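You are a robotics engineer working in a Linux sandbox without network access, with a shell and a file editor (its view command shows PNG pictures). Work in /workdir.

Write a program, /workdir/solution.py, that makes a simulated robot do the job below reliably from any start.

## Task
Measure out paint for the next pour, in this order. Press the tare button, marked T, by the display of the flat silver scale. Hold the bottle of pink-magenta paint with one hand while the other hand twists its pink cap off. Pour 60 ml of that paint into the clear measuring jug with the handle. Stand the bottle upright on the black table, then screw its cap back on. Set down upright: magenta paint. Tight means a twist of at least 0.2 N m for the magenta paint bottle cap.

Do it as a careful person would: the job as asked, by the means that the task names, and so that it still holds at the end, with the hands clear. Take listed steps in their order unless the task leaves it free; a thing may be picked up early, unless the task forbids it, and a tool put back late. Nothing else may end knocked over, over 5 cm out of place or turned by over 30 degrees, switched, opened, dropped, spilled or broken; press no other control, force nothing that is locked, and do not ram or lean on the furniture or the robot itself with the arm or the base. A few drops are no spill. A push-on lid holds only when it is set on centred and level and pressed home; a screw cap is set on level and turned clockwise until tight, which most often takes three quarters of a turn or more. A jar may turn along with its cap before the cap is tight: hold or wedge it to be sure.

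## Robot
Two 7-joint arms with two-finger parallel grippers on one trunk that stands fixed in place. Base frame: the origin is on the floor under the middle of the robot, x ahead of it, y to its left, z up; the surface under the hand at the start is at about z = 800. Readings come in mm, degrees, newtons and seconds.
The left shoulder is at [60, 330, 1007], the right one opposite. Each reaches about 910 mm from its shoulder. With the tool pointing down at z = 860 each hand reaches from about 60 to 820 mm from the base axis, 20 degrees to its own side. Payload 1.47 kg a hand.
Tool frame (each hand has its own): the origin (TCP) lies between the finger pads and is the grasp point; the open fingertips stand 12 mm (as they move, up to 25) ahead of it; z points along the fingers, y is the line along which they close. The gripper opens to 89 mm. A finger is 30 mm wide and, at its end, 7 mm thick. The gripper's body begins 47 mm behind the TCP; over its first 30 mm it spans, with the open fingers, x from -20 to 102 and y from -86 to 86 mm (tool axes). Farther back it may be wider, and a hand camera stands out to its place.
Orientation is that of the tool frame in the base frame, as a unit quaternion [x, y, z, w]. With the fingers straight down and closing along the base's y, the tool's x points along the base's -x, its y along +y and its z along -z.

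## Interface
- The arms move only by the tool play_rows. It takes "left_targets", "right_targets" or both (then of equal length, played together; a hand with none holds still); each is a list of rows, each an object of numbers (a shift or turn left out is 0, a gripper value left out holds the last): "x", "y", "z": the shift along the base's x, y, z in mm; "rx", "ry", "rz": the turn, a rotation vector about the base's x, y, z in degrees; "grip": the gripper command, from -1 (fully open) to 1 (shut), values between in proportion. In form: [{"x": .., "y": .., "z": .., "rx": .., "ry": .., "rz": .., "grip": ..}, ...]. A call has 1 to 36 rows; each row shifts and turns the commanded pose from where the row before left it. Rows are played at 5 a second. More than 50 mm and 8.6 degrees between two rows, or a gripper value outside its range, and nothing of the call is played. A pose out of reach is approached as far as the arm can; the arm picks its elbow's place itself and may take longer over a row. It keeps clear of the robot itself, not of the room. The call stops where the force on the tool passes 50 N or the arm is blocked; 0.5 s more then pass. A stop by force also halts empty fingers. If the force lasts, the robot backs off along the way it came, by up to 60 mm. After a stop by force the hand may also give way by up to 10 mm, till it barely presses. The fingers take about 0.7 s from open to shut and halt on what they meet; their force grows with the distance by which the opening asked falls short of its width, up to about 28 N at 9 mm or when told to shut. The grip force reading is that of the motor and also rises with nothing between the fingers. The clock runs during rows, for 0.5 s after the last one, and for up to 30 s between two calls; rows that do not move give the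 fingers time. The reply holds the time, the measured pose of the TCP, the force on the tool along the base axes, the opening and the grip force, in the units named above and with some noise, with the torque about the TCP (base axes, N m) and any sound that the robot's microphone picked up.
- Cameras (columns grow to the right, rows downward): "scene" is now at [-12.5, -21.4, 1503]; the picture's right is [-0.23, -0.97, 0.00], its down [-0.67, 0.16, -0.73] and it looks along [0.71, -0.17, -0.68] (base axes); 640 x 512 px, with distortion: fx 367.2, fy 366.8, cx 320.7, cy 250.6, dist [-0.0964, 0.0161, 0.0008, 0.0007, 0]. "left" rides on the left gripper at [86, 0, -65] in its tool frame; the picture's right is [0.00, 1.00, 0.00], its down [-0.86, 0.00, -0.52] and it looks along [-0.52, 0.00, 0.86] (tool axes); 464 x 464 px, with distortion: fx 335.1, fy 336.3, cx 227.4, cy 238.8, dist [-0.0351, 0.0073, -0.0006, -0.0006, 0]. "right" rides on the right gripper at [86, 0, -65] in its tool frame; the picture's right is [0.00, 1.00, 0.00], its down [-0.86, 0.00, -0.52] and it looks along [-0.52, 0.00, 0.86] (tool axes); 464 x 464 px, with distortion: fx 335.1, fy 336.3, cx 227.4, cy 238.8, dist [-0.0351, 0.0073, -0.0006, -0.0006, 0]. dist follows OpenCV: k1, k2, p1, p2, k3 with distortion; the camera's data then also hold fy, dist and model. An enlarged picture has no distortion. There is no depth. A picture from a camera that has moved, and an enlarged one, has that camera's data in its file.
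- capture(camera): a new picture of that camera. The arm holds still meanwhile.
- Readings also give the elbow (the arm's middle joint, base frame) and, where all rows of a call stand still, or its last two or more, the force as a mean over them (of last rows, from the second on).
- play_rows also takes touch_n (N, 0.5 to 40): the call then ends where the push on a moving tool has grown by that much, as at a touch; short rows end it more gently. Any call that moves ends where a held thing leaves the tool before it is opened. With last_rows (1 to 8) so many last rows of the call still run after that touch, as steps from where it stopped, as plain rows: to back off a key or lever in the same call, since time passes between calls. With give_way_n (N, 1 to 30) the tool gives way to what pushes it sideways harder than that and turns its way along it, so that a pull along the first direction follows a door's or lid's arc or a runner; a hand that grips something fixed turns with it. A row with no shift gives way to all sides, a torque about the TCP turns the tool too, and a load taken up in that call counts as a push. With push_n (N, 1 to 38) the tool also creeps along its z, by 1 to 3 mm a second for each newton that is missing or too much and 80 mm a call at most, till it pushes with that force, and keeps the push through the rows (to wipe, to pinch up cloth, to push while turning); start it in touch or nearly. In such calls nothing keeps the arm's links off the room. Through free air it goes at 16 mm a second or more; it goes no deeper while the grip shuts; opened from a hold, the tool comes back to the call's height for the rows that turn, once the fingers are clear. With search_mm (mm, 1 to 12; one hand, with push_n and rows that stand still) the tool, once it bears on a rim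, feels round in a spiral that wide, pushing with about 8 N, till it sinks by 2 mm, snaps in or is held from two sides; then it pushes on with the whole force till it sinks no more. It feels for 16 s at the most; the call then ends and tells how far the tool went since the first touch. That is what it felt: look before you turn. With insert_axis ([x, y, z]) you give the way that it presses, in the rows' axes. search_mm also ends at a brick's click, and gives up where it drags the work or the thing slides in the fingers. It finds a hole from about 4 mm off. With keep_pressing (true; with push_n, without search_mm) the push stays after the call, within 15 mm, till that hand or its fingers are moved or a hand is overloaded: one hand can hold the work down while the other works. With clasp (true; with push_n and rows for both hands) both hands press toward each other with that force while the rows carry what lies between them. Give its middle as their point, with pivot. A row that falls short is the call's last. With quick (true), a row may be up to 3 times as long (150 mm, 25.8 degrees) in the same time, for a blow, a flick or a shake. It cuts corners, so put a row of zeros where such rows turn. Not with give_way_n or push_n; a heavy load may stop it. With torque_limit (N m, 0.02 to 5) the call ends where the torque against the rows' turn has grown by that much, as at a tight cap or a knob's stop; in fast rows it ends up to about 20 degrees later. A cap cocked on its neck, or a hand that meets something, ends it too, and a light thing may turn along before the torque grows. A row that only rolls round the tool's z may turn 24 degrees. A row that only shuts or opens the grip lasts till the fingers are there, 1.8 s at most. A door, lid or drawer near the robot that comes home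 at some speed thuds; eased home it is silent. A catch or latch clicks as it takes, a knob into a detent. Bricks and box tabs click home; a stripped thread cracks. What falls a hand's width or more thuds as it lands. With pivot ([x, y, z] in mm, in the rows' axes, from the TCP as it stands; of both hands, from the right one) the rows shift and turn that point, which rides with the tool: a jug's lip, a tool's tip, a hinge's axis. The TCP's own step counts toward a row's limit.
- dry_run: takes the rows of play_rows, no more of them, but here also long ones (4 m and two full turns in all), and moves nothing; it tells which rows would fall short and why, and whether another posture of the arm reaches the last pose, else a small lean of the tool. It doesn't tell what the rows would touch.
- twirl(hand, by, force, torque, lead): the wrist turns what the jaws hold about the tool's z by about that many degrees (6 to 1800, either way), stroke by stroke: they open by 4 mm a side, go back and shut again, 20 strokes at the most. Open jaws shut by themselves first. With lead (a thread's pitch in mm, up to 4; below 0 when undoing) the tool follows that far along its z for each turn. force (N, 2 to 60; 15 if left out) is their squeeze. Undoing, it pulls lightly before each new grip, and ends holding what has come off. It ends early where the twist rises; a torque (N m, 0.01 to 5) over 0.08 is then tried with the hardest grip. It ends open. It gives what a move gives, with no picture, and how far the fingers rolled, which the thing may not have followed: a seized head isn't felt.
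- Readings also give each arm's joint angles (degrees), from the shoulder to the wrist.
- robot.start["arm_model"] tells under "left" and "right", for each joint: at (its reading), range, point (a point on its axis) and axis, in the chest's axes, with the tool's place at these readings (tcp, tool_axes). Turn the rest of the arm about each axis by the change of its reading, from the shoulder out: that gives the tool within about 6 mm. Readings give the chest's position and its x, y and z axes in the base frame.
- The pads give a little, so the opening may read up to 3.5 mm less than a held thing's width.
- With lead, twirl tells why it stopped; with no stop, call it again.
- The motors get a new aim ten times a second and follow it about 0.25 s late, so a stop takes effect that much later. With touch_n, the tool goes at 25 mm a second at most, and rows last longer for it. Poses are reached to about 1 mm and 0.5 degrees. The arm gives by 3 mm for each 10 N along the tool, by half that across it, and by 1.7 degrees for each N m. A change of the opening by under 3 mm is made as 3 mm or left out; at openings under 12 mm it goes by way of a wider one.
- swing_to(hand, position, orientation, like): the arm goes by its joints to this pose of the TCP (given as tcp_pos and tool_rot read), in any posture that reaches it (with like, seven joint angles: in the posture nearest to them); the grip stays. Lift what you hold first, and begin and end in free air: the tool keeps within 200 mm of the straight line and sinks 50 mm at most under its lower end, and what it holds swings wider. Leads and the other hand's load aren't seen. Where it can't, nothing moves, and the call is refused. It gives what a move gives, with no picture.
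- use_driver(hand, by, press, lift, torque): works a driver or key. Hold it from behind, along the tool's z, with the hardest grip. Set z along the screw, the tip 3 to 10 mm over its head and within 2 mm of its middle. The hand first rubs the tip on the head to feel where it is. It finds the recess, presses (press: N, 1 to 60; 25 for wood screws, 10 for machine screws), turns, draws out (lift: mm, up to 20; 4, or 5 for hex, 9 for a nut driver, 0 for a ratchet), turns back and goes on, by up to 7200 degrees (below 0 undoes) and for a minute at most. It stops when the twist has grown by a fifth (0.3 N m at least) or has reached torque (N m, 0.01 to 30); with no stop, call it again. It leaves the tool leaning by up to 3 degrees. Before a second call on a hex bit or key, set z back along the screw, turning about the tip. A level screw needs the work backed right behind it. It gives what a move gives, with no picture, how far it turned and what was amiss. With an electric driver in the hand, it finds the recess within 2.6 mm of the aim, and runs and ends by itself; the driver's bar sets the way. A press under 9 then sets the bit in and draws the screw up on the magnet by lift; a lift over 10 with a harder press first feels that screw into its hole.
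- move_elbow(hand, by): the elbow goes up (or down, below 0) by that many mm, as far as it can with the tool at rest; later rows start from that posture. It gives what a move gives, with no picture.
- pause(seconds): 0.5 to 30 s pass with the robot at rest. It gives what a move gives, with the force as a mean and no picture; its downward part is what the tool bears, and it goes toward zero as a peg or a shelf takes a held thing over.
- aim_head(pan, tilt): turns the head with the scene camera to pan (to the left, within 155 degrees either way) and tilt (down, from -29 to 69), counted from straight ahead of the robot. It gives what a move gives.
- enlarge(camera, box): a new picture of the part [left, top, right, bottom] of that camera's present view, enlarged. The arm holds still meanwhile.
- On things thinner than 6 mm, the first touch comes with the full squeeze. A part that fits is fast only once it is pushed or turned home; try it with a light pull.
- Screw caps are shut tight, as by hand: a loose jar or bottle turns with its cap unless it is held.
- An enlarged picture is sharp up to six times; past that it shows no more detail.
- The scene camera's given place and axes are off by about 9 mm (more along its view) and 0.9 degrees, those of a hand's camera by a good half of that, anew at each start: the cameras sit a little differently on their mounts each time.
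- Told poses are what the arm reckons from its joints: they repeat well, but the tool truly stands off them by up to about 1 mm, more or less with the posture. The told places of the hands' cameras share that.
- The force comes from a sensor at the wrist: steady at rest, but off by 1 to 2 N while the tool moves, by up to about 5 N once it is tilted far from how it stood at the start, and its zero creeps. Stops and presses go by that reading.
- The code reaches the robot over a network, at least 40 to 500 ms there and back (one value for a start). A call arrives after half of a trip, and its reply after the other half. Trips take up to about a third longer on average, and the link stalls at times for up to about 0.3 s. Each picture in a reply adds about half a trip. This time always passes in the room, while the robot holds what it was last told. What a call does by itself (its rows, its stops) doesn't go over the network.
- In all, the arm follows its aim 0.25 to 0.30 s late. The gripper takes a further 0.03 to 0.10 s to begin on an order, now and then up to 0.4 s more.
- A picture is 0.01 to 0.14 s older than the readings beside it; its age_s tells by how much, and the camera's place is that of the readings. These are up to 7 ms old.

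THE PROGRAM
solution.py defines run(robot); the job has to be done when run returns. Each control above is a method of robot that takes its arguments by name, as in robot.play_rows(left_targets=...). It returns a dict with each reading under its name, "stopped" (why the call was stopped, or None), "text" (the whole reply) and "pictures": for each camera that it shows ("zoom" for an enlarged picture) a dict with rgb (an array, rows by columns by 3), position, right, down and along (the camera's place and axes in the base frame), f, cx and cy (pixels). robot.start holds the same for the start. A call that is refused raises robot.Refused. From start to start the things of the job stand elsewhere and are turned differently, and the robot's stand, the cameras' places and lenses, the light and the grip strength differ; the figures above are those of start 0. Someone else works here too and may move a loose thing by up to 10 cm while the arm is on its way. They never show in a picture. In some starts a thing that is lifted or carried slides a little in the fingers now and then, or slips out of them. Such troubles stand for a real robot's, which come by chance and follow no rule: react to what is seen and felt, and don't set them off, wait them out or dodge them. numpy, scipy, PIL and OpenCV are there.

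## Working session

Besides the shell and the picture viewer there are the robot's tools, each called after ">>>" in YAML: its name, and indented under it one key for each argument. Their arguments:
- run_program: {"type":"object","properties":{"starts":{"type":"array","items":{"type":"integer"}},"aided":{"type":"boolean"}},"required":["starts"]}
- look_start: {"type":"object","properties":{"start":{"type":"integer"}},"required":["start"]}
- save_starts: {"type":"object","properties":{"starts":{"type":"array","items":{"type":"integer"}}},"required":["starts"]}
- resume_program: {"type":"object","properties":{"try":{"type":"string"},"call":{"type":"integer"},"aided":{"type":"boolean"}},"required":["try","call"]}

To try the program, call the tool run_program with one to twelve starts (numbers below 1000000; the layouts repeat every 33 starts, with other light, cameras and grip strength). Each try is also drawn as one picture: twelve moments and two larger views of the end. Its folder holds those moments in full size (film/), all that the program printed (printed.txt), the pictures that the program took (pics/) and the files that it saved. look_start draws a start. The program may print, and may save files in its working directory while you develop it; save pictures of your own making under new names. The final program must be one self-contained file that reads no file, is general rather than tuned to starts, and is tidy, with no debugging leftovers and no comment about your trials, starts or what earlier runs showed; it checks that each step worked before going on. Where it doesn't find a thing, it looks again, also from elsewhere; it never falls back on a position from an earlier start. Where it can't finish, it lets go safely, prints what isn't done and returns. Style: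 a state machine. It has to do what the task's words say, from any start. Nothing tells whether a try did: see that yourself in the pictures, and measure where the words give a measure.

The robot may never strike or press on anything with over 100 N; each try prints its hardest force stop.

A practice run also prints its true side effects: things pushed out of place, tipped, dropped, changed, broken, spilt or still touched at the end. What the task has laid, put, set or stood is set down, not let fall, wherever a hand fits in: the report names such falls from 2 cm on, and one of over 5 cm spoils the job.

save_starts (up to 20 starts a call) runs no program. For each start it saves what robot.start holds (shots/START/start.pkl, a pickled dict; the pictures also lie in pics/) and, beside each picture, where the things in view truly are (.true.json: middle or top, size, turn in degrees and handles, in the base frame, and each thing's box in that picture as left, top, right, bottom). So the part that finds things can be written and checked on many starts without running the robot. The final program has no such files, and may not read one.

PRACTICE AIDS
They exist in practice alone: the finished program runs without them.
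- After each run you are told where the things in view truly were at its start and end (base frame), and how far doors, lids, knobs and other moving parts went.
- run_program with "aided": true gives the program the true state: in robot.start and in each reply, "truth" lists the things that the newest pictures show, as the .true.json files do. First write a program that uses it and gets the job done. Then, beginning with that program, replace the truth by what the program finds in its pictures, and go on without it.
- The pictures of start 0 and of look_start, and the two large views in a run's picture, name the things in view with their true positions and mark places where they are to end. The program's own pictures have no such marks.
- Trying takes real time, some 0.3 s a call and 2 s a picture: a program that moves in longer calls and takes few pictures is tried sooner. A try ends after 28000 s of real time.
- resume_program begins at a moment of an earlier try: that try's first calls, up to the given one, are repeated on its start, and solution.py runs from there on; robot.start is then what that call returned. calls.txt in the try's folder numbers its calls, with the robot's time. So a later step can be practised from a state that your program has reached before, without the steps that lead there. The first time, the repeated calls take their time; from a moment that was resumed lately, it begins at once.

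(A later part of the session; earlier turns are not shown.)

```bash
cd /workdir; ls; wc -l src/*.py dev/*.py dev/*.sh; cat src/a_head.py
```

```text
dev
pics
runs
shots
solution.py
src
start0
   108 src/a_head.py
   256 src/b_vision.py
   146 src/c_motion.py
   568 src/d_job.py
  1078 dev/clean.py
    16 dev/e1.py
    32 dev/e2.py
    12 dev/e3.py
    24 dev/e4.py
    30 dev/e5.py
    19 dev/e6.py
    16 dev/e7.py
     9 dev/e8.py
    27 dev/e9.py
    15 dev/grid.py
    13 dev/k2.py
    37 dev/kin.py
    59 dev/lib.py
    14 dev/mont.py
    15 dev/pourlog.py
    11 dev/summ.py
     9 dev/t1.py
    10 dev/t10.py
    12 dev/t11.py
    28 dev/t12.py
    16 dev/t2.py
    10 dev/t3.py
    14 dev/t4.py
     8 dev/t5.py
    29 dev/t6.py
    21 dev/t7.py
    16 dev/t8.py
    11 dev/t9.py
     6 dev/tv.py
    12 dev/util.py
    53 dev/wrap.py
    17 dev/x1.py
    10 dev/x2.py
    18 dev/x3.py
    47 dev/x4.py
     4 dev/build.sh
     3 dev/lg.sh
  2859 total
"""Tare the scale, uncap the magenta paint, pour 60 ml into the jug, stand the bottle and recap it.

The right hand presses the button, holds the bottle and pours; the left hand works the cap.
The amount is read off the scale's display. Lengths are in mm and angles in degrees.
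"""
from collections import Counter

import cv2
import numpy as np
from scipy.optimize import least_squares
from scipy.spatial.transform import Rotation

# The job. A millilitre of the paint weighs a gram.
TARGET_G = 60
TIGHT_NM = 0.4

# Sizes of the things; heights count from the floor.
TABLE_Z = 800.0
PLATE_Z = TABLE_Z + 18
BUTTON_Z = PLATE_Z + 3
BUTTON_R = 9.0
DISPLAY_FROM_BUTTON = 55.0
JUG_FOOT_R, JUG_RIM_R, JUG_RIM_Z = 47.5, 58.5, PLATE_Z + 145
JUG_FLARE = 4.3                 # the slope of its wall
JUG_REACH = 100.0               # the jug may stand this far from the middle of the plate
BOTTLE_D, BOTTLE_H = 52.0, 135.0
FOOT_R, NECK_R = 25.0, 15.0
CAP_R, CAP_H = 19.0, 15.0
CAP_TOP_Z = TABLE_Z + 138
THREAD_PITCH = 3.0

# How the hands work.
FREE_Z = TABLE_Z + 320          # a hand at this height clears all that stands near
TOP_GRIP = 11.0                 # the TCP's height over the top of a thing taken from above
BODY_GRIP_Z = TABLE_Z + 58
OPEN = 89.0
CAP_OPENING = 58.0              # keeps the left fingers clear of the right hand's camera
SIDE_YAW, POUR_YAW = 100.0, 95.0
CAP_YAWS = (SIDE_YAW - 90, SIDE_YAW - 45, SIDE_YAW)
CAP_EDGE_PX_PER_MM = 8.0         # in the picture of the hand that holds the bottle
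SIDE_POSTURE = [19, 0, 0, 140, 95, 85, -140]
PARKED = {"left": ((330, 300, 1200), 30, [30, -34, -13, 107, -8, 106, -133]),
          "right": ((300, -520, 1130), -20, [60, -65, -39, 119, -39, 115, -135])}
HEAD_AIMS = ((-25, 50), (5, 52), (-50, 48), (30, 52))

# Pouring.
LIP = np.array([BOTTLE_H - 58, NECK_R, 2])      # in the right tool's frame
POUR_Z = JUG_RIM_Z + 77         # keeps the lower finger's knuckle above the rim
MOST_TILT = 115.0
FLOW_SURPLUS_G = 5.0            # the display reads this much high while paint runs
STOP_LAG_S = 1.2                # paint keeps coming this long after the picture that ends the pour

# The characters of the display, side by side.
GLYPH_NAMES = "0123456789g"
GLYPH_ART = """
..+###+.. ..+###... ..+####.. ..+####.. ....+##+. .#######. ..+###+.. ######### ..#####.. ..+###+.. ..###+.##
.#######. .+####... .#######. .#######. ....###+. .#######. .+######. ######### .#######. .#######. .########
.##+.+##. ######... +##+.+##+ +##+.+##+ ...+###+. +##...... .###.+##+ ......### +##...##+ +##+.+##. +##...###
+##...##+ #+.###... ###...### +#+...##+ ...####+. +##...... +##...... ......##. ###...##+ ###...##+ ###...+##
###...### ...###... ......### ......##+ ..+#+##+. +##...... ###...... .....##+. +##...##+ ##+...### ##+...+##
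##+...+## ...###... .....+##+ .....+##. ..##.##+. +######+. ##++###.. ....+##.. .##++###. ###...### ##+...+##
##+...+## ...###... .....###. ...####.. .+#..##+. +#######. ########. ....##+.. ..#####.. ###...### ###...+##
##+...+## ...###... ...+###.. ...####+. .##..##+. +#+...### ###+..### ...+##... .###+###. .######## ###...###
##+...+## ...###... ..+###... ......##+ ##...##+. ......### ###...+## ...###... ###...### ..###++## .########
###...### ...###... ..###.... ......+## ######### ......+## ###...+## ...##+... ##+...### ......### .+###++##
+##...##+ ...###... .###..... ##+...+## ######### ##+...### +##...+## ..+##.... ##+...### .++...##+ ......+##
.##+.+##. ...###... ###+..... ###+.+### .....##+. ###..+##+ .##+.+##+ ..###.... ###...### +##+.###. +##...###
.######+. ######### ######### .#######. .....##+. .#######. .+######. ..###.... .#######. .######+. .#######.
..+###+.. ######### ######### ..#####.. .....##+. ..####+.. ..+###+.. ..##+.... ..####+.. ..####+.. ..#####..
"""
GLYPHS = np.array([[[".+#".index(c) / 2 for c in cell] for cell in line.split()]
                   for line in GLYPH_ART.split("\n") if line]).transpose(1, 0, 2)


# ---------------------------------------------------------------- geometry

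def heading(yaw):
    """The level unit vector that points yaw degrees to the left of straight ahead."""
    return np.array([np.cos(np.radians(yaw)), np.sin(np.radians(yaw)), 0.0])


def bearing(vector):
    """The yaw of a vector."""
    return float(np.degrees(np.arctan2(vector[1], vector[0])))


def turn(axis, degrees):
    return Rotation.from_euler(axis, degrees, degrees=True).as_matrix()


def from_above(yaw=0.0, lean=0.0):
    """Tool axes with the fingers down; at yaw 0 the hand's camera is on the robot's side."""
    return turn("z", yaw) @ turn("y", -lean) @ np.diag([-1.0, 1.0, -1.0])


def from_side(yaw, tilt=0.0):
    """Tool axes with the fingers level and the camera on top, rolled by tilt to pour."""
    up, along = np.array([0.0, 0.0, 1.0]), heading(yaw)
    return np.column_stack([up, np.cross(along, up), along]) @ turn("z", tilt)


def at_height(point, z):
    return np.array([point[0], point[1], z], float)


def level_distance(a, b):
    return float(np.hypot(a[0] - b[0], a[1] - b[1]))
```

```bash
cd /workdir; cat src/c_motion.py
```

```text
# ---------------------------------------------------------------- the robot

class Setback(Exception):
    """A step did not work; the job goes on from the given state, or ends if there is none."""

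    def __init__(self, reason, state=None):
        super().__init__(reason)
        self.state = state


class Link:
    """Passes calls to the robot and keeps its latest readings."""

    def __init__(self, robot):
        self.robot = robot
        self.readings = dict(robot.start)

    def call(self, name, **arguments):
        reply = getattr(self.robot, name)(**arguments)
        self.readings.update(reply)
        return reply

    def look(self, camera):
        return View(self.call("capture", camera=camera)["pictures"][camera])

    def enlarge(self, camera, box):
        return View(self.call("enlarge", camera=camera, box=box)["pictures"]["zoom"])


class Hand:
    """One arm with its gripper and camera."""

    def __init__(self, link, name):
        self.link, self.name = link, name

    def reading(self, what):
        return self.link.readings[f"{self.name}_{what}"]

    @property
    def position(self):
        return np.array(self.reading("tcp_pos"), float)

    @property
    def axes(self):
        return Rotation.from_quat(self.reading("tool_rot")).as_matrix()

    def look(self):
        return self.link.look(self.name)

    def holds_something(self):
        return self.reading("grasp_force") > 5 and self.reading("gripper_width") > 10

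    def holds(self, width):
        return self.holds_something() and -4.5 < self.reading("gripper_width") - width < 4

    def play(self, rows, **options):
        """Plays the rows; gives the reason if they were stopped, else None."""
        for first in range(0, len(rows), 36):
            reply = self.link.call("play_rows", **{f"{self.name}_targets": rows[first:first + 36]}, **options)
            if reply["stopped"]:
                return reply["stopped"]
        return None

    def move(self, position, axes=None, step=40.0, turn_step=8.0, **options):
        """Goes straight to the pose, by at most step mm and turn_step degrees a row."""
        shift, spin = np.asarray(position, float) - self.position, np.zeros(3)
        if axes is not None:
            spin = Rotation.from_matrix(axes @ self.axes.T).as_rotvec(degrees=True)
        count = int(np.ceil(max(np.linalg.norm(shift) / step, np.linalg.norm(spin) / turn_step, 1)))
        row = dict(zip(("x", "y", "z", "rx", "ry", "rz"), (np.r_[shift, spin] / count).tolist()))
        return self.play([row] * count, **options)

    def move_exactly(self, position, axes=None):
        for _ in range(4):
            self.move(position, axes, step=20)
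            if np.linalg.norm(self.position - position) < 0.5:
                break

    def go_to_height(self, z, step=30.0):
        return self.move(at_height(self.position, z), step=step)

    def feel_towards(self, position, force):
        """Goes slowly towards the position; tells whether something stopped it on the way."""
        return self.move(position, step=3, touch_n=force) is not None

    def face(self, yaw):
        """With the fingers down, rolls to this yaw the way round that leaves the wrist most play."""
        now = bearing(-self.axes[:, 0])
        wrist, sense = self.reading("joint angles")[6], 1 if self.name == "left" else -1
        roll = min(((yaw - now) % 360, (yaw - now) % 360 - 360), key=lambda r: abs(wrist + sense * r))
        if abs(roll) > 0.5:
            count = int(np.ceil(abs(roll) / 15))
            self.play([dict(zip(("rx", "ry", "rz"), (-self.axes[:, 2] * roll / count).tolist()))] * count)

    def open(self, width=OPEN):
        self.play([{"grip": 1 - 2 * width / OPEN}])

    def shut(self):
        self.play([{"grip": 1.0}])

    def swing(self, position, axes, posture):
        """Goes through free air to the pose, in the posture nearest to the given joint angles."""
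        try:
            self.link.call("swing_to", hand=self.name, position=[float(v) for v in position],
                           orientation=Rotation.from_matrix(axes).as_quat().tolist(), like=posture)
        except self.link.robot.Refused:
            self.move(position, axes)
        if np.linalg.norm(self.position - position) > 20:
            raise Setback(f"the {self.name} arm can't reach its place")

    def twirl(self, by, torque):
        """Turns the cap along its thread; gives the reason for stopping and the degrees rolled."""
        reply = self.link.call("twirl", hand=self.name, by=by, lead=float(np.copysign(THREAD_PITCH, by)),
                               force=40, torque=torque)
        return reply["stopped"] or "", abs(float(reply.get("fingers rolled", 0)))

    def locate(self, find, guess, yaws, height=72.0):
        """The place of a thing, from pictures taken above it at several yaws, or None.

        The camera's mounting error turns with the hand and the thing does not, which tells them apart.
        """
        guess = np.array(guess, float)
        for _ in range(4):
            self.move(guess + (0, 0, height))
            terms, seen = [], []
            for yaw in yaws:
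                self.face(yaw)
                point = find(self.look(), guess, 110)
                if point is None:
                    continue
                if level_distance(point, guess) > 30:
                    guess, seen = point, None
                    break
                terms.append(np.hstack([np.eye(2), self.axes[:2, :2]]))
                seen.append(point[:2])
            if seen is None:
                continue
            if len(seen) < 2:
                return None
            terms, seen = np.vstack(terms), np.hstack(seen)
            solution = np.linalg.lstsq(terms, seen, rcond=None)[0]
            if abs(terms @ solution - seen).max() < 1.5 and np.hypot(*solution[2:]) < 28:
                return at_height(solution, guess[2])
        return None
```

```bash
cd /workdir; sed -n 1,420p src/d_job.py
```

```text
# ---------------------------------------------------------------- the job

class Job:
    """The state machine. Each state does one step, checks it and gives the next state's name."""

    STEPS = ("press the tare button", "twist the cap off", "pour the paint",
             "stand the bottle on the table", "screw the cap back on")
    MOST_VISITS = 6

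    def __init__(self, robot):
        self.link = Link(robot)
        self.left, self.right = Hand(self.link, "left"), Hand(self.link, "right")
        self.done = set()
        self.visits = Counter()
        self.head = None                # pan and tilt at which the scale was found
        self.scene = None               # the scene camera's view at that aim
        self.seen_button = None         # the button's place as that camera has it
        self.button = None              # its true place
        self.scale_yaw = 0.0
        self.jug = None                 # the middle of the jug's rim
        self.bottle = None              # where the cap on the bottle was last seen
        self.bench = None               # where the bottle stands while both hands work on it
        self.neck_offset = None         # from there to the bottle's axis as the left arm has it
        self.foot_offset = None         # from there to its foot as the right hand's camera has it
        self.slide = 0.0                # how far the bottle has slid down in the fingers
        self.cap = None                 # where the loose cap was last seen
        self.cap_edge = None            # the tight cap's lower edge in the right hand's picture
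        self.poured = False

    @property
    def neck(self):
        return self.bench + self.neck_offset

    def run(self):
        state = "prepare"
        while state != "finished":
            self.visits[state] += 1
            try:
                if self.visits[state] > self.MOST_VISITS:
                    raise Setback("it was tried too often")
                state = getattr(self, state)()
            except (Setback, self.link.robot.Refused) as trouble:
                print(f"{state.replace('_', ' ')}: {trouble}")
                state = getattr(trouble, "state", None)
                if state is None:
                    self.let_go()
                    break
        missing = [step for step in self.STEPS if step not in self.done]
        print("Not done: " + "; ".join(missing) if missing else "The job is done.")

    # ------------------------------------------------------------ shared moves and looks

    def park(self, hand):
        position, yaw, posture = PARKED[hand.name]
        if hand.position[2] < FREE_Z - 5:
            hand.go_to_height(FREE_Z)
        hand.swing(position, from_above(yaw), posture)

    def survey(self, find):
        """Turns the head from aim to aim until find makes something of its picture."""
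        for aim in HEAD_AIMS:
            self.link.call("aim_head", pan=aim[0], tilt=aim[1])
            found = find(self.link.look("scene"))
            if found is not None:
                return found, aim
        return None, None

    def watch_scale(self):
        self.link.call("aim_head", pan=self.head[0], tilt=self.head[1])

    def weigh(self):
        """The grams on the display as the scene camera sees them, or None."""
        box = display_box(self.scene, self.seen_button, self.scale_yaw)
        return read_display(self.link.enlarge("scene", box), self.seen_button, self.scale_yaw)

    def weigh_at_rest(self):
        readings = []
        for _ in range(10):
            self.link.call("pause", seconds=1.5)
            readings.append(self.weigh())
            if readings[-3:] == readings[-1:] * 3:
                break
        return readings[-1]

    def plate(self, button):
        """The middle of the scale's plate, given the place of its button."""
        return button + 86 * heading(self.scale_yaw) + 55 * heading(self.scale_yaw + 90)

    def look_for_jug(self):
        plate = self.plate(self.seen_button)
        close = self.link.enlarge("scene", self.scene.box_round(plate + (0, 0, 70), 190))
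        rim = find_jug(close, plate, JUG_REACH)
        return None if rim is None else rim + self.button - self.seen_button

    def jug_overlap(self):
        """How far the jug would have to go back to stand clear of the display."""
        return JUG_FOOT_R + 16 - (self.jug - self.button) @ heading(self.scale_yaw)

    def side_pose(self, back=0.0):
        """The right hand's pose round the bottle at the bench, or so far behind it."""
        return at_height(self.bench, BODY_GRIP_Z) - (2 + back) * heading(SIDE_YAW), from_side(SIDE_YAW)

    def come_behind_bottle(self):
        """Brings the right hand, turned level, to a place behind and above the bottle."""
        behind, axes = self.side_pose(back=60)
        self.right.go_to_height(FREE_Z)
        self.right.swing(at_height(behind, FREE_Z), axes, SIDE_POSTURE)
        self.right.move(at_height(behind, CAP_TOP_Z + 55), axes)

    def close_on_bottle(self):
        """From behind the bottle, takes it round its body; tells whether the hand holds it."""
        position, axes = self.side_pose()
        if self.right.feel_towards(position, 3):
            return False
        self.right.move_exactly(position, axes)
        self.right.shut()
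        return self.right.holds(BOTTLE_D)

    def take_cap(self, hand, top, opening):
        """From above, takes the cap whose top is at the given place; tells whether the hand holds it."""
        start, grip = hand.position, top + (0, 0, TOP_GRIP)
        hand.open(opening)
        hand.move(at_height(top, start[2]))
        if (not hand.feel_towards(top + (0, 0, 45), 3) and cap_is_at(hand.look(), top, 20)
                and not hand.feel_towards(grip, 3)):
            hand.move_exactly(grip)
            hand.shut()
            if hand.holds(2 * CAP_R):
                return True
            hand.open(opening)
        hand.go_to_height(start[2])
        return False

    def leave_cap(self):
        """Takes the left fingers off the cap and out of the right hand's view of it."""
        self.left.open(CAP_OPENING)
        self.left.go_to_height(CAP_TOP_Z + 72)

    def cap_sits(self, highest):
        """Whether the right hand sees the cap on the neck, at most so much higher than when it was tight."""
        rise = (self.cap_edge - cap_lower_edge(self.right.look())) / CAP_EDGE_PX_PER_MM
        return -2 < rise < highest

    def let_go(self):
        """Sets down whatever is held and takes the hands away."""
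        for release in (self.release_cap, self.release_bottle):
            try:
                release()
            except (Setback, self.link.robot.Refused) as trouble:
                print(f"letting go: {trouble}")

    def release_cap(self):
        if self.left.holds(2 * CAP_R) and self.left.position[2] > CAP_TOP_Z + 30:
            self.lay_cap_down()
        self.left.open(CAP_OPENING)
        self.left.go_to_height(max(FREE_Z, self.left.position[2]))

    def release_bottle(self):
        hand = self.right
        if abs(hand.axes[2, 2]) < 0.5 and hand.position[2] < FREE_Z - 5:
            self.stand_bottle()
        hand.open()
        hand.go_to_height(max(FREE_Z, hand.position[2]))

    # ------------------------------------------------------------ states: the scale

    def prepare(self):
        self.park(self.left)
        self.park(self.right)
        return "find_scale"

    def find_scale(self):
        def legible_scale(view):
            for guess, yaw in scale_candidates(view):
                close = self.link.enlarge("scene", display_box(view, guess, yaw))
                button = find_button(close, guess, 20)
                if button is not None and read_display(close, button, yaw) is not None:
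                    return view, button, yaw
            return None

        found, self.head = self.survey(legible_scale)
        if found is None:
            raise Setback("the scale isn't in sight", "prepare")
        self.scene, self.seen_button, self.scale_yaw = found
        self.button = self.seen_button
        return "tare"

    def tare(self):
        """Leans the hand away from the jug and presses with the edge of its shut fingertips."""
        hand, tries = self.right, self.visits["tare"]
        hand.move(at_height(self.seen_button, FREE_Z))
        button = hand.locate(lambda view, guess, _: find_button(view, guess, 60), self.seen_button,
                             (-90, -45, 0), height=JUG_RIM_Z + 60 - BUTTON_Z)
        if button is None:
            self.park(hand)
            raise Setback("the hand's camera doesn't find the button", "find_jug")
        self.button = button

        axes = from_above(self.scale_yaw + 4, lean=min(5 + 7 * tries, 26))
        on_button = self.button - axes @ (11, 0, 25)
        near, clear = on_button - 15 * axes[:, 2], on_button - 200 * axes[:, 2]
        hand.shut()
        hand.move(clear, axes)
        if not hand.feel_towards(near, 4):
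            hand.move(near, axes)
            hand.move(on_button - (0, 0, 8), step=1.5, touch_n=min(9 * tries, 40))
            hand.move(near)
        hand.move(clear)
        hand.open()
        self.park(hand)
        return "find_jug"

    def find_jug(self):
        self.jug = self.look_for_jug()
        if self.jug is None:
            self.right.move(at_height(self.button, FREE_Z))
            self.jug = find_jug(self.right.look(), self.plate(self.button), JUG_REACH)
            self.park(self.right)
        if self.jug is None:
            raise Setback("the jug isn't seen on the scale", "find_jug")
        if self.jug_overlap() > 0:
            return "shift_jug"
        return "regrip_bottle" if self.visits["pour"] else "check_tare"

    def shift_jug(self):
        """Takes the jug by the near side of its rim and slides it back off the display."""
        hand, back = self.right, heading(self.scale_yaw)
        wall = self.jug - JUG_RIM_R * back
        hand.move(at_height(wall, FREE_Z))
        hand.face(self.scale_yaw - 90)
        hand.move(wall + (0, 0, 35), turn("z", self.scale_yaw) @ turn("y", -JUG_FLARE) @ from_above(-90))
        if not hand.feel_towards(wall - (0, 0, 8), 3):
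            hand.shut()
            if hand.reading("gripper_width") > 2:
                hand.move(hand.position + (self.jug_overlap() + 10) * back + (0, 0, 2), step=5)
            hand.open()
        self.park(hand)
        return "find_jug"

    def check_tare(self):
        grams = self.weigh_at_rest()
        if grams is None:
            view = self.right.look()
            button = find_button(view, self.button, 30)
            if button is not None:
                close = self.link.enlarge("right", display_box(view, button, self.scale_yaw))
                grams = read_display(close, button, self.scale_yaw)
        if grams != 0:
            raise Setback(f"the display reads {grams}", "find_scale")
        self.done.add("press the tare button")
        return "regrip_bottle" if "twist the cap off" in self.done else "find_bottle"

    # ------------------------------------------------------------ states: opening the bottle

    def find_bottle(self):
        self.bench = self.button + (-26, 510, CAP_TOP_Z - BUTTON_Z)
        self.bottle, _ = self.survey(lambda view: find_cap(view, (450, -50, CAP_TOP_Z), 400))
        if self.bottle is None:
            self.park(self.left)
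            self.park(self.right)
            raise Setback("the bottle isn't in sight", "find_bottle")
        return "fetch_bottle"

    def fetch_bottle(self):
        """Carries the bottle by its cap, low over the table, to the bench."""
        hand = self.right
        hand.move(at_height(self.bottle, FREE_Z))
        top = hand.locate(find_cap, self.bottle, (SIDE_YAW - 180, SIDE_YAW - 135, SIDE_YAW - 90))
        if top is None:
            self.park(hand)
            raise Setback("the bottle isn't where it was seen", "find_bottle")
        self.bottle = top
        if not self.take_cap(hand, top, OPEN):
            raise Setback("the cap wasn't between the fingers", "fetch_bottle")

        z, route = CAP_TOP_Z + TOP_GRIP + 16, [self.bench]
        if level_distance(top, self.bench) > 40:
            lane = np.clip(top[1], self.button[1] + 190, self.bench[1] - 70)
            route = [(top[0], lane), (self.bench[0], lane), self.bench]
        hand.go_to_height(z, step=6)
        for point in route:
            if hand.holds(2 * CAP_R):
                hand.move(at_height(point, z), step=20)
        if hand.holds(2 * CAP_R):
            hand.move_exactly(at_height(self.bench, z))
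            hand.feel_towards(at_height(self.bench, z - 30), 3)
        arrived = hand.holds(2 * CAP_R)
        hand.open()
        hand.go_to_height(CAP_TOP_Z + 72)
        self.bottle = at_height(hand.position, CAP_TOP_Z)
        if not arrived:
            raise Setback("the bottle slipped from the fingers", "fetch_bottle")
        return "hold_bottle"

    def hold_bottle(self):
        hand = self.right
        behind, axes = self.side_pose(back=60)
        self.come_behind_bottle()
        if cap_is_at(hand.look(), self.bench, 22) and not hand.feel_towards(behind, 5):
            hand.move_exactly(behind, axes)
            foot = find_foot(hand.look(), self.bench, 30)
            if foot is not None and self.close_on_bottle():
                self.foot_offset = foot - self.bench
                self.cap_edge = cap_lower_edge(hand.look())
                return "uncap"
        self.release_bottle()
        self.park(hand)
        raise Setback("the bottle isn't at its place", "find_bottle")

    def uncap(self):
        hand = self.left
        hand.move(at_height(self.bench, FREE_Z))
        top = hand.locate(find_cap, self.bench, CAP_YAWS)
        if top is None or level_distance(top, self.bench) > 8:
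            self.park(hand)
            self.release_bottle()
            self.park(self.right)
            raise Setback("the bottle isn't in the middle of the grip", "find_bottle")
        self.neck_offset = top - self.bench
        if not self.take_cap(hand, self.neck, CAP_OPENING):
            raise Setback("the cap wasn't between the fingers", "uncap")
        return "unscrew"

    def unscrew(self):
        hand = self.left
        why, _ = hand.twirl(-720, 1.5)
        if "come off" not in why or hand.feel_towards(hand.position + (0, 0, 25), 6) and hand.holds(2 * CAP_R):
            hand.open(CAP_OPENING)
            hand.move_exactly(self.neck + (0, 0, TOP_GRIP))
            raise Setback("the cap is still on", "unscrew")
        return "lay_cap_down"

    def lay_cap_down(self):
        hand = self.left
        self.cap = at_height(self.bench + (-30, 200, 0), TABLE_Z + CAP_H)
        for goal in (at_height(self.cap, hand.position[2]), self.cap + (0, 0, TOP_GRIP + 25)):
            if hand.holds(2 * CAP_R):
                hand.move(goal, step=25)
        if hand.holds(2 * CAP_R):
            hand.feel_towards(self.cap, 3)
        else:
            print("lay cap down: the cap slipped from the fingers")
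        hand.open(CAP_OPENING)
        hand.go_to_height(FREE_Z)
        if not self.right.holds(BOTTLE_D):
            return "regrip_bottle"
        if self.cap_sits(16):
            raise Setback("the cap is still on the neck", "uncap")
        self.done.add("twist the cap off")
        return "pick_cap_up" if self.poured else "carry_to_jug"

    # ------------------------------------------------------------ states: pouring

    def tip(self, tilt):
        """Rolls the bottle to this tilt. From 45 degrees on its lip is over the middle of the jug."""
        axes = from_side(POUR_YAW, tilt)
        short = np.interp(tilt, (0, 45), (110, 5)) * heading(POUR_YAW - 90) + 6 * heading(POUR_YAW)
        lip = axes @ (LIP - (self.slide, 0, 0))
        self.right.move(at_height(self.jug - short - lip, POUR_Z), axes, step=25, turn_step=6)
        if not self.right.holds(BOTTLE_D):
            raise Setback("the bottle slipped in the fingers", "stand_bottle")

    def paint_in_hand(self):
        return find_paint(self.right.look(), self.right.position, self.right.axes)

    def check_slide(self, seat):
        """Notes a small slide of the upright bottle since the paint was seen at seat; a large one is a setback."""
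        shift = seat - self.paint_in_hand()
        if np.linalg.norm(shift) > 18 or not self.right.holds(BOTTLE_D):
            raise Setback("the bottle slid in the fingers", "stand_bottle")
        self.slide = max(0.0, shift[0])

    def carry_to_jug(self):
        self.watch_scale()
        seat = self.paint_in_hand()
        self.right.go_to_height(POUR_Z, step=20)
        self.check_slide(seat)
        self.tip(0)
        self.check_slide(seat)
        return "aim_at_jug"

    def aim_at_jug(self):
        """Brings the lip over the jug; a second look shows whether the jug is still there."""
        self.tip(0)
        jug = self.look_for_jug()
        if jug is not None:
            self.jug = jug
        if jug is None and self.visits["aim_at_jug"] < 2 or self.jug_overlap() > 5:
            self.release_bottle()
            self.park(self.right)
            raise Setback("the jug isn't seen clear of the display", "find_jug")
        self.tip(25)
        self.tip(45)
        jug = self.look_for_jug()
        if (jug is None or level_distance(jug, self.jug) > 15) and self.visits["aim_at_jug"] < 4:
            self.tip(25)
            raise Setback("the jug isn't where it was", "aim_at_jug")
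        return "pour"

    def pour(self):
        tilt = 50.0
        grams = self.weigh_at_rest()
        for _ in range(6):
            if grams is None or not -2 <= grams < TARGET_G - 2 or tilt >= MOST_TILT:
                break
            tilt = self.run_paint(grams, tilt)
            self.tip(tilt - 15)
            grams = self.weigh_at_rest()
            tilt -= 2
        self.poured = True
        print("The display can't be read." if grams is None else f"The scale shows {grams} g of paint.")
        if grams is not None and abs(grams - TARGET_G) <= 5:
            self.done.add("pour the paint")
        for tilt in (45, 25, 0):
            self.tip(tilt)
        return "stand_bottle"

    def run_paint(self, before, tilt):
        """Steers the flow by the tilt, ever slower, until the amount is nearly reached or the flow breaks off."""
```

```bash
cd /workdir; sed -n 420,600p src/d_job.py
```

```text
        """Steers the flow by the tilt, ever slower, until the amount is nearly reached or the flow breaks off."""
        times, weights = [], []
        for _ in range(120):
            self.tip(tilt)
            grams = self.weigh()
            if grams is None or weights and grams < weights[-1] - 1:
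                break
            times.append(self.link.readings["t"])
            weights.append(grams)
            streaming = max(np.diff(weights), default=0) >= 4
            missing = TARGET_G + FLOW_SURPLUS_G * streaming - grams
            if grams <= before or len(weights) < 2:
                step = np.clip((TARGET_G - before) / 30, 0.4, 2.0)
            else:
                back = min(len(times), 3 if missing < 20 else 2)
                rate = max(0.0, (grams - weights[-back]) / (times[-1] - times[-back]))
                if missing <= rate * (STOP_LAG_S + (times[-1] - times[-2]) / 2):
                    break
                step = np.clip(np.sqrt(np.clip(missing / 5, 1.1, 5)) - np.sqrt(rate), -2, 1.5)
            if tilt >= MOST_TILT and weights[-6:] == [grams] * 6:
                break
            tilt = min(tilt + float(step), MOST_TILT)
        return tilt

    def stand_bottle(self):
        """Sets the bottle down at the bench, however low it hangs by now, and backs away from it."""
        hand = self.right
        position, axes = self.side_pose()
        if hand.holds_something() and hand.position[2] > BODY_GRIP_Z + 5:
            hand.move(hand.position, from_side(POUR_YAW))
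            hand.move(at_height(position, hand.position[2]), axes, step=25)
            hand.go_to_height(min(hand.position[2], CAP_TOP_Z + 15), step=20)
            hand.feel_towards(position - (0, 0, 20), 3)
        hand.open()
        hand.move(at_height(self.side_pose(back=60)[0], hand.position[2]), axes, step=15)
        return "regrip_bottle"

    def regrip_bottle(self):
        """Holds the standing bottle just as at first, so that its neck is at a known place."""
        hand = self.right
        if hand.position[2] > FREE_Z - 5:
            self.come_behind_bottle()
        if hand.feel_towards(self.side_pose(back=60)[0], 5):
            hand.go_to_height(FREE_Z)
            raise Setback("something is in the hand's way", "regrip_bottle")
        for _ in range(5):
            hand.move_exactly(*self.side_pose(back=60))
            foot = find_foot(hand.look(), self.bench, 70)
            if foot is None or level_distance(foot - self.foot_offset, self.bench) > 20:
                hand.move(self.side_pose(back=110)[0] + (0, 0, 30), step=20)
                foot = find_foot(hand.look(), self.bench, 120)
            if foot is None:
                raise Setback("the bottle isn't in sight", "regrip_bottle")
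            before, self.bench = self.bench, foot - self.foot_offset
            if level_distance(before, self.bench) < 2:
                break
        if not self.close_on_bottle():
            self.stand_bottle()
            raise Setback("the bottle wasn't between the fingers", "regrip_bottle")
        if not self.poured:
            return "carry_to_jug"
        self.done.add("stand the bottle on the table")
        return "pick_cap_up"

    # ------------------------------------------------------------ states: closing the bottle

    def pick_cap_up(self):
        hand = self.left
        hand.move(at_height(self.cap, max(hand.position[2], CAP_TOP_Z + 72)))
        top = hand.locate(find_cap, self.cap, CAP_YAWS, height=CAP_TOP_Z + 10 - self.cap[2])
        if top is None:
            raise Setback("the cap isn't where it was seen last", "look_for_cap")
        self.cap = top
        if level_distance(top, self.bench) < 160:
            hand.face(bearing(self.bench - top))        # turns the hand's camera away from the bottle
        if not self.take_cap(hand, top + (0, 0, 1), CAP_OPENING):
            raise Setback("the cap wasn't between the fingers", "look_for_cap")
        hand.go_to_height(CAP_TOP_Z + TOP_GRIP + CAP_H + 20, step=25)
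        if not hand.holds(2 * CAP_R):
            hand.open(CAP_OPENING)
            raise Setback("the cap slipped from the fingers", "pick_cap_up")
        return "set_cap_on" if self.right.holds(BOTTLE_D) else "lay_cap_down"

    def look_for_cap(self):
        """Takes both hands out of the way, as the cap may lie under one of them."""
        self.park(self.left)
        self.release_bottle()
        self.park(self.right)
        top, _ = self.survey(lambda view: find_cap(view, self.cap, 400))
        if top is None:
            raise Setback("the cap isn't in sight", "look_for_cap")
        self.cap = top
        return "pick_cap_up"

    def set_cap_on(self):
        """Lowers the cap onto the rim and feels round until it sinks over the neck."""
        hand = self.left
        above = self.neck + (0, 0, TOP_GRIP + CAP_H + 20)
        hand.face(SIDE_YAW)
        hand.move(above, from_above(SIDE_YAW), step=25)
        if not hand.holds(2 * CAP_R):
            hand.open(CAP_OPENING)
            raise Setback("the cap slipped from the fingers", "pick_cap_up")
        hand.move_exactly(above)
        hand.move(self.neck + (0, 0, TOP_GRIP), step=1.5, touch_n=4)
        hand.play([{}] * 3, push_n=8, search_mm=4 + self.visits["set_cap_on"])
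        if not self.cap_sits(6.5):
            hand.move(above, step=10)
            raise Setback("the cap didn't sink over the neck", "lay_cap_down")
        return "screw_cap_on"

    def screw_cap_on(self):
        why, _ = self.left.twirl(720, TIGHT_NM)
        if "torque" in why:
            return "check_cap"
        self.leave_cap()
        if not self.cap_sits(16):
            raise Setback("the cap isn't on the neck", "look_for_cap")
        self.left.move_exactly(self.neck + (0, 0, TOP_GRIP))
        raise Setback("the cap isn't tight yet", "screw_cap_on")

    def check_cap(self):
        """Gripped afresh, the cap must not turn any further, and it has to sit as low as at first."""
        hand = self.left
        hand.open(CAP_OPENING)
        hand.move_exactly(self.neck + (0, 0, TOP_GRIP))
        why, rolled = hand.twirl(180, TIGHT_NM)
        if "torque" not in why or rolled > 60:
            raise Setback("the cap still turns", "screw_cap_on")
        self.leave_cap()
        if self.cap_sits(2):
            self.done.add("screw the cap back on")
        elif self.visits["check_cap"] < 3:
            raise Setback("the cap is tight but not fully down", "uncap")
        return "withdraw"

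    def withdraw(self):
        hand = self.right
        self.park(self.left)
        self.stand_bottle()
        hand.go_to_height(CAP_TOP_Z + 55)
        if not cap_is_at(hand.look(), self.bench, 22):
            self.done.discard("stand the bottle on the table")
        hand.go_to_height(FREE_Z)
        return "finished"


def run(robot):
    Job(robot).run()
```

```bash
cd /workdir; cat src/b_vision.py
```

```text
# ---------------------------------------------------------------- vision

class View:
    """A picture together with the camera that took it."""

    def __init__(self, picture):
        self.rgb = np.asarray(picture["rgb"])[..., :3].astype(np.float32)
        self.origin = np.array(picture["position"], float)
        self.axes = np.array([picture["right"], picture["down"], picture["along"]], float)
        self.focal = np.array([picture["f"], picture.get("fy", picture["f"])], float)
        self.middle = np.array([picture["cx"], picture["cy"]], float)
        self.dist = picture.get("dist")
        self.size = np.array(self.rgb.shape[1::-1], float)

    def pixel(self, points):
        local = (np.asarray(points, float) - self.origin) @ self.axes.T
        depth = np.maximum(local[..., 2], 1e-3)
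        x, y = np.clip(local[..., 0] / depth, -2, 2), np.clip(local[..., 1] / depth, -2, 2)
        if self.dist is not None:
            k1, k2, p1, p2, k3 = self.dist
            r2 = x * x + y * y
            gain = 1 + r2 * (k1 + r2 * (k2 + r2 * k3))
            x, y = (x * gain + 2 * p1 * x * y + p2 * (r2 + 2 * x * x),
                    y * gain + p1 * (r2 + 2 * y * y) + 2 * p2 * x * y)
        return np.stack([x, y], -1) * self.focal + self.middle

    def sample(self, image, points, border=cv2.BORDER_CONSTANT):
        """The values of a picture-sized image at a two-way grid of points in the room."""
        uv = self.pixel(points).astype(np.float32)
        return cv2.remap(image, uv[..., 0], uv[..., 1], cv2.INTER_LINEAR, borderMode=border)

    def box_round(self, point, reach):
        """The box to enlarge so that it shows reach mm to every side of the point."""
        depth = (np.asarray(point) - self.origin) @ self.axes[2]
        half = np.minimum(reach * self.focal[0] / depth * self.size / self.size[1], self.size / 2)
        centre = np.clip(self.pixel(point), half, self.size - half)
        return [float(v) for v in np.r_[centre - half, centre + half]]


class Plan:
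    """A picture redrawn as seen from straight above a level plane; up in it is along yaw."""

    def __init__(self, view, centre, width, depth, scale, yaw=0.0):
        self.centre, self.scale = np.array(centre, float), scale
        self.steps = -np.array([heading(yaw + 90), heading(yaw)]) / scale
        columns, rows = int(width * scale), int(depth * scale)
        self.middle = np.array([columns - 1, rows - 1]) / 2
        grid = np.stack(np.meshgrid(np.arange(columns), np.arange(rows)), -1)
        self.rgb = view.sample(view.rgb, self.point(grid))
        self.grey = self.rgb.mean(2)

    def point(self, pixel):
        return self.centre + (np.asarray(pixel, float) - self.middle) @ self.steps


def peaks(score, count, apart):
    """The highest places of a score image as (score, column, row), best first."""
    score, found = score.astype(np.float32), []
    for _ in range(count):
        _, best, _, place = cv2.minMaxLoc(score)
        found.append((best, *place))
        cv2.circle(score, place, int(apart), -1e9, -1)
    return found


def likeness(plan, pattern, anchor, mask=None):
    """For each pixel of the plan, how well the pattern fits with its anchor (column, row) there."""
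    score = cv2.matchTemplate(plan.grey, pattern.astype(np.float32), cv2.TM_CCOEFF_NORMED, mask=mask)
    margins = [(anchor[1], pattern.shape[0] - 1 - anchor[1]), (anchor[0], pattern.shape[1] - 1 - anchor[0])]
    return np.pad(np.where(abs(score) <= 1, score, 0), margins)


def scale_candidates(view):
    """Places (button, yaw) that look like the scale on the dark table, best first."""
    sketch = np.full((250, 190), 0.1, np.float32)
    sketch[10:230, 20:180] = 0.6
    sketch[194:218, 70:130] = 0.9
    sketch[199:213, 80:120] = 0.55
    cv2.circle(sketch, (155, 206), int(BUTTON_R), 0.25, -1)
    sketch = cv2.GaussianBlur(cv2.resize(sketch, None, fx=0.5, fy=0.5, interpolation=cv2.INTER_AREA), (0, 0), 1)
    found = []
    for yaw in range(-30, 31, 5):
        plan = Plan(view, (500, -200, PLATE_Z), 1300, 900, 0.5, yaw)
        whole = cv2.dilate(likeness(plan, sketch, (77, 103)), np.ones((7, 7), np.uint8))
        front = likeness(plan, sketch[93:112, 24:86], (53, 10))
        found += [(score, plan.point((u, v)), yaw) for score, u, v in peaks(whole + front, 3, 40)]
    distinct = []
    for score, button, yaw in sorted(found, key=lambda item: -item[0]):
        if all(level_distance(button, other) > 40 for other, _ in distinct):
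            distinct.append((button, yaw))
    return distinct[:3]


def find_button(view, guess, reach):
    """The middle of the dark round button on the bright plate, or None."""
    px, half = 3, 14
    plan = Plan(view, at_height(guess, BUTTON_Z - 0.5), 2 * (reach + half), 2 * (reach + half), px)
    radius = np.hypot(*np.mgrid[-half * px:half * px + 1, -half * px:half * px + 1]) / px
    without_letter = ((radius > 6) & (radius < half)).astype(np.float32)
    score = likeness(plan, radius > BUTTON_R + 0.5, (half * px, half * px), without_letter)
    best, u, v = peaks(score, 1, 1)[0]
    return at_height(plan.point((u, v)), BUTTON_Z) if best > 0.5 else None


def display_box(view, button, yaw):
    """The box to enlarge so that it shows the button and the display."""
    return view.box_round(button + 35 * heading(yaw + 90), 75)


def read_display(view, button, yaw):
    """The grams on the display to the left of the button, or None unless all of it is legible."""
    px = 5
    centre = at_height(button, PLATE_Z) + DISPLAY_FROM_BUTTON * heading(yaw + 90)
    plan = Plan(view, centre, 72, 34, px, yaw)
    grey = cv2.GaussianBlur(plan.grey, (0, 0), 1)
    dark, light = np.percentile(grey[8 * px:26 * px, 12 * px:60 * px], [3, 80])
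    if light - dark < 25:
        return None
    ink = (grey < dark + 0.42 * (light - dark)).astype(np.uint8)
    _, labels, stats, _ = cv2.connectedComponentsWithStats(ink, connectivity=4)
    text, edges = "", []
    for label in 1 + np.argsort(stats[1:, 0]):
        left, top, width, height, area = stats[label]
        inside = left > 0 and top > 0 and left + width < ink.shape[1] and top + height < ink.shape[0]
        if not inside or area < 6 * px * px:
            continue
        edges += [left, left + width]
        if height < 5 * px and not text:
            text = "-"
            continue
        if not 11 * px < height < 20 * px:
            return None
        shape = (labels[top:top + height, left:left + width] == label).astype(np.float32)
        for part in np.array_split(shape, max(1, round(width / height / 0.74)), axis=1):
            cell = cv2.resize(part, (9, 14), interpolation=cv2.INTER_AREA)
            likeness = [np.corrcoef(cell.ravel(), glyph.ravel())[0, 1] for glyph in GLYPHS]
            if not max(likeness) > 0.7:
                return None
            text += GLYPH_NAMES[int(np.argmax(likeness))]
    if not (text.endswith("g") and text[:-1].lstrip("-").isdigit()):
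        return None
    centred = abs((min(edges) + max(edges)) / 2 - plan.middle[0]) < 4.8 * px
    return int(text[:-1]) if centred else None


def find_jug(view, guess, reach):
    """The middle of the clear jug's rim, or None. The outlines of its rim, foot and sides all have to show."""
    grey = cv2.GaussianBlur(view.rgb.mean(2), (0, 0), 1.0)
    slopes = np.dstack([cv2.Sobel(grey, cv2.CV_32F, *order) / 8 for order in ((1, 0), (0, 1))])
    guess, top = at_height(guess, PLATE_Z + 1), np.array([0, 0, JUG_RIM_Z - PLATE_Z - 1])
    towards = bearing(view.origin - guess)
    outline = [np.array([JUG_RIM_R * heading(a) + top for a in np.linspace(0, 360, 91)]),
               np.array([JUG_FOOT_R * heading(a) for a in np.linspace(0, 360, 46)])]
    for side in (heading(towards - 85), heading(towards + 85)):
        outline.append(np.linspace(JUG_FOOT_R * side, JUG_RIM_R * side + top, 21))
    points = np.vstack([line[:-1] for line in outline])
    part_ends = np.cumsum([len(line) - 1 for line in outline[:2]])
    along = np.vstack([np.diff(view.pixel(guess + line), axis=0) for line in outline])
    along /= np.linalg.norm(along, axis=1, keepdims=True)
    steps = np.arange(-reach, reach + 1, 2.0)
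    feet = guess + np.stack(np.meshgrid(steps, steps, [0.0]), -1).reshape(-1, 1, 3)
    score = np.zeros(len(feet))
    for size in (0.94, 0.96, 0.98, 1.0, 1.02, 1.04, 1.06):
        du, dv = np.moveaxis(view.sample(slopes, feet + size * points), -1, 0)
        across = abs(du * along[:, 1] - dv * along[:, 0])
        lengthwise = abs(du * along[:, 0] + dv * along[:, 1])
        parts = np.split(np.clip(across - 2 * lengthwise, 0, 2), part_ends, axis=1)
        score = np.maximum(score, np.cbrt(np.prod([part.mean(1) for part in parts], axis=0)))
    best = int(np.argmax(score))
    elsewhere = np.linalg.norm(feet[:, 0] - feet[best], axis=1) > 20
    return at_height(feet[best, 0], JUG_RIM_Z) if score[best] > 1.13 * score[elsewhere].max() else None


def pinkness(rgb):
    """About 0.6 on the cap, 0.3 on the paint and 0 on all that is not magenta."""
    red, green, blue = rgb[..., 0], rgb[..., 1], rgb[..., 2]
    chroma = np.minimum.reduce([red - green, 2.5 * (blue - green), 3 * (red - blue) + 130])
    return np.clip(chroma / np.maximum(red, 110), 0, 1)


def find_cap(view, centre, reach):
    """The middle of the cap's top at the height of centre, or None.

    What is under the top shows on the camera's side of it, so only the far rim is fitted.
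    """
    plan = Plan(view, centre, 2 * (reach + CAP_R), 2 * (reach + CAP_R), 1)
    pink = pinkness(view.rgb)
    covered = cv2.blur((pinkness(plan.rgb) > 0.15).astype(np.float32), (25, 25))
    count, labels = cv2.connectedComponents((covered > 0.7).astype(np.uint8))
    radii = np.arange(0.5 * CAP_R, 1.5 * CAP_R, 0.2)
    best, best_fit = None, 0.65
    for label in range(1, count):
        inner = plan.point(np.argwhere(labels == label)[:, ::-1])
        away = bearing(inner.mean(0) - view.origin)
        depth = inner @ heading(away)
        middle = inner[depth > depth.max() - 8].mean(0) - (CAP_R - 12) * heading(away)
        spokes = np.array([heading(away + a) for a in np.linspace(-85, 85, 35)])
        for _ in range(3):
            profile = view.sample(pink, middle + spokes[:, None] * radii[:, None])
            fall = -np.gradient(cv2.GaussianBlur(profile, (15, 1), 3), axis=1)
            rim = (middle + spokes * radii[fall.argmax(1), None])[:, :2]
            circle = least_squares(lambda c: np.linalg.norm(rim - c[:2], axis=1) - c[2],
                                   [*middle[:2], CAP_R], loss="cauchy", f_scale=0.5,
                                   bounds=([-np.inf, -np.inf, 0.9 * CAP_R], [np.inf, np.inf, 1.1 * CAP_R]))
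            middle = at_height(circle.x, centre[2])
        grain = np.linalg.norm(middle - view.origin) / view.focal[0]
        fit = np.mean(abs(circle.fun) < 0.7 + 0.6 * grain)
        if fit > best_fit:
            best, best_fit = middle, fit
    return best


def cap_is_at(view, place, within):
    top = find_cap(view, place, 60)
    return top is not None and level_distance(top, place) < within


def best_rim(view, image, middles, spokes, radius, most):
    """Of the circles round these middles, the one across which the image falls best, and by how much."""
    inside, outside = (view.sample(image, middles[:, None] + r * spokes, cv2.BORDER_REPLICATE)
                       for r in (radius - 1, radius + 1))
    score = np.clip(inside - outside, -most, most).mean(1)
    return middles[np.argmax(score)], score.max()


def find_foot(view, guess, reach):
    """The middle of the standing bottle's foot, from its near rim against the dark table, or None."""
    brightness = np.log(cv2.GaussianBlur(view.rgb.mean(2), (0, 0), 1.0) + 10)
    foot = at_height(guess, TABLE_Z + 1)
    for span, step in ((reach, 1.5), (5, 0.25)):
        spokes = np.array([heading(bearing(view.origin - foot) + a) for a in np.linspace(-65, 65, 41)])
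        shifts = np.mgrid[-span:span:step, -span:span:step, :1].reshape(3, -1).T
        foot, contrast = best_rim(view, brightness, foot + shifts, spokes, FOOT_R, 1.5)
    column = view.sample(pinkness(view.rgb), foot + np.mgrid[:1, :1, :90].T[:, 0])
    return foot if contrast > 0.4 and np.sum(column > 0.15) > 10 else None


def find_paint(view, tcp, axes):
    """For the hand that holds the bottle upright: the middle of the paint's surface in the tool's frame."""
    pink = cv2.GaussianBlur(pinkness(view.rgb), (0, 0), 1.5)
    spokes = np.array([(0, np.sin(a), np.cos(a)) for a in np.radians(np.linspace(-100, 100, 41))])
    middles = np.mgrid[-60:45:1.5, -9:9:1.0, -14:18:1.5].reshape(3, -1).T
    middle, _ = best_rim(view, pink, tcp + middles @ axes.T, spokes @ axes.T, BOTTLE_D / 2, 0.1)
    return (middle - tcp) @ axes


def cap_lower_edge(view):
    """For the hand that holds the bottle: the picture row where the cap ends, or the last row.

    The cap is the topmost pink thing that is wider than a run of paint on the bottle.
    """
    pink = (pinkness(cv2.GaussianBlur(view.rgb, (0, 0), 1.0)) > 0.35).astype(np.float32)
    wide = cv2.blur(pink, (int(0.47 * view.focal[0]), 1)).max(1) > 0.9
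    ends = np.flatnonzero(~wide & (np.cumsum(wide) > 15))
    return int(ends[0]) if len(ends) else len(wide)
```

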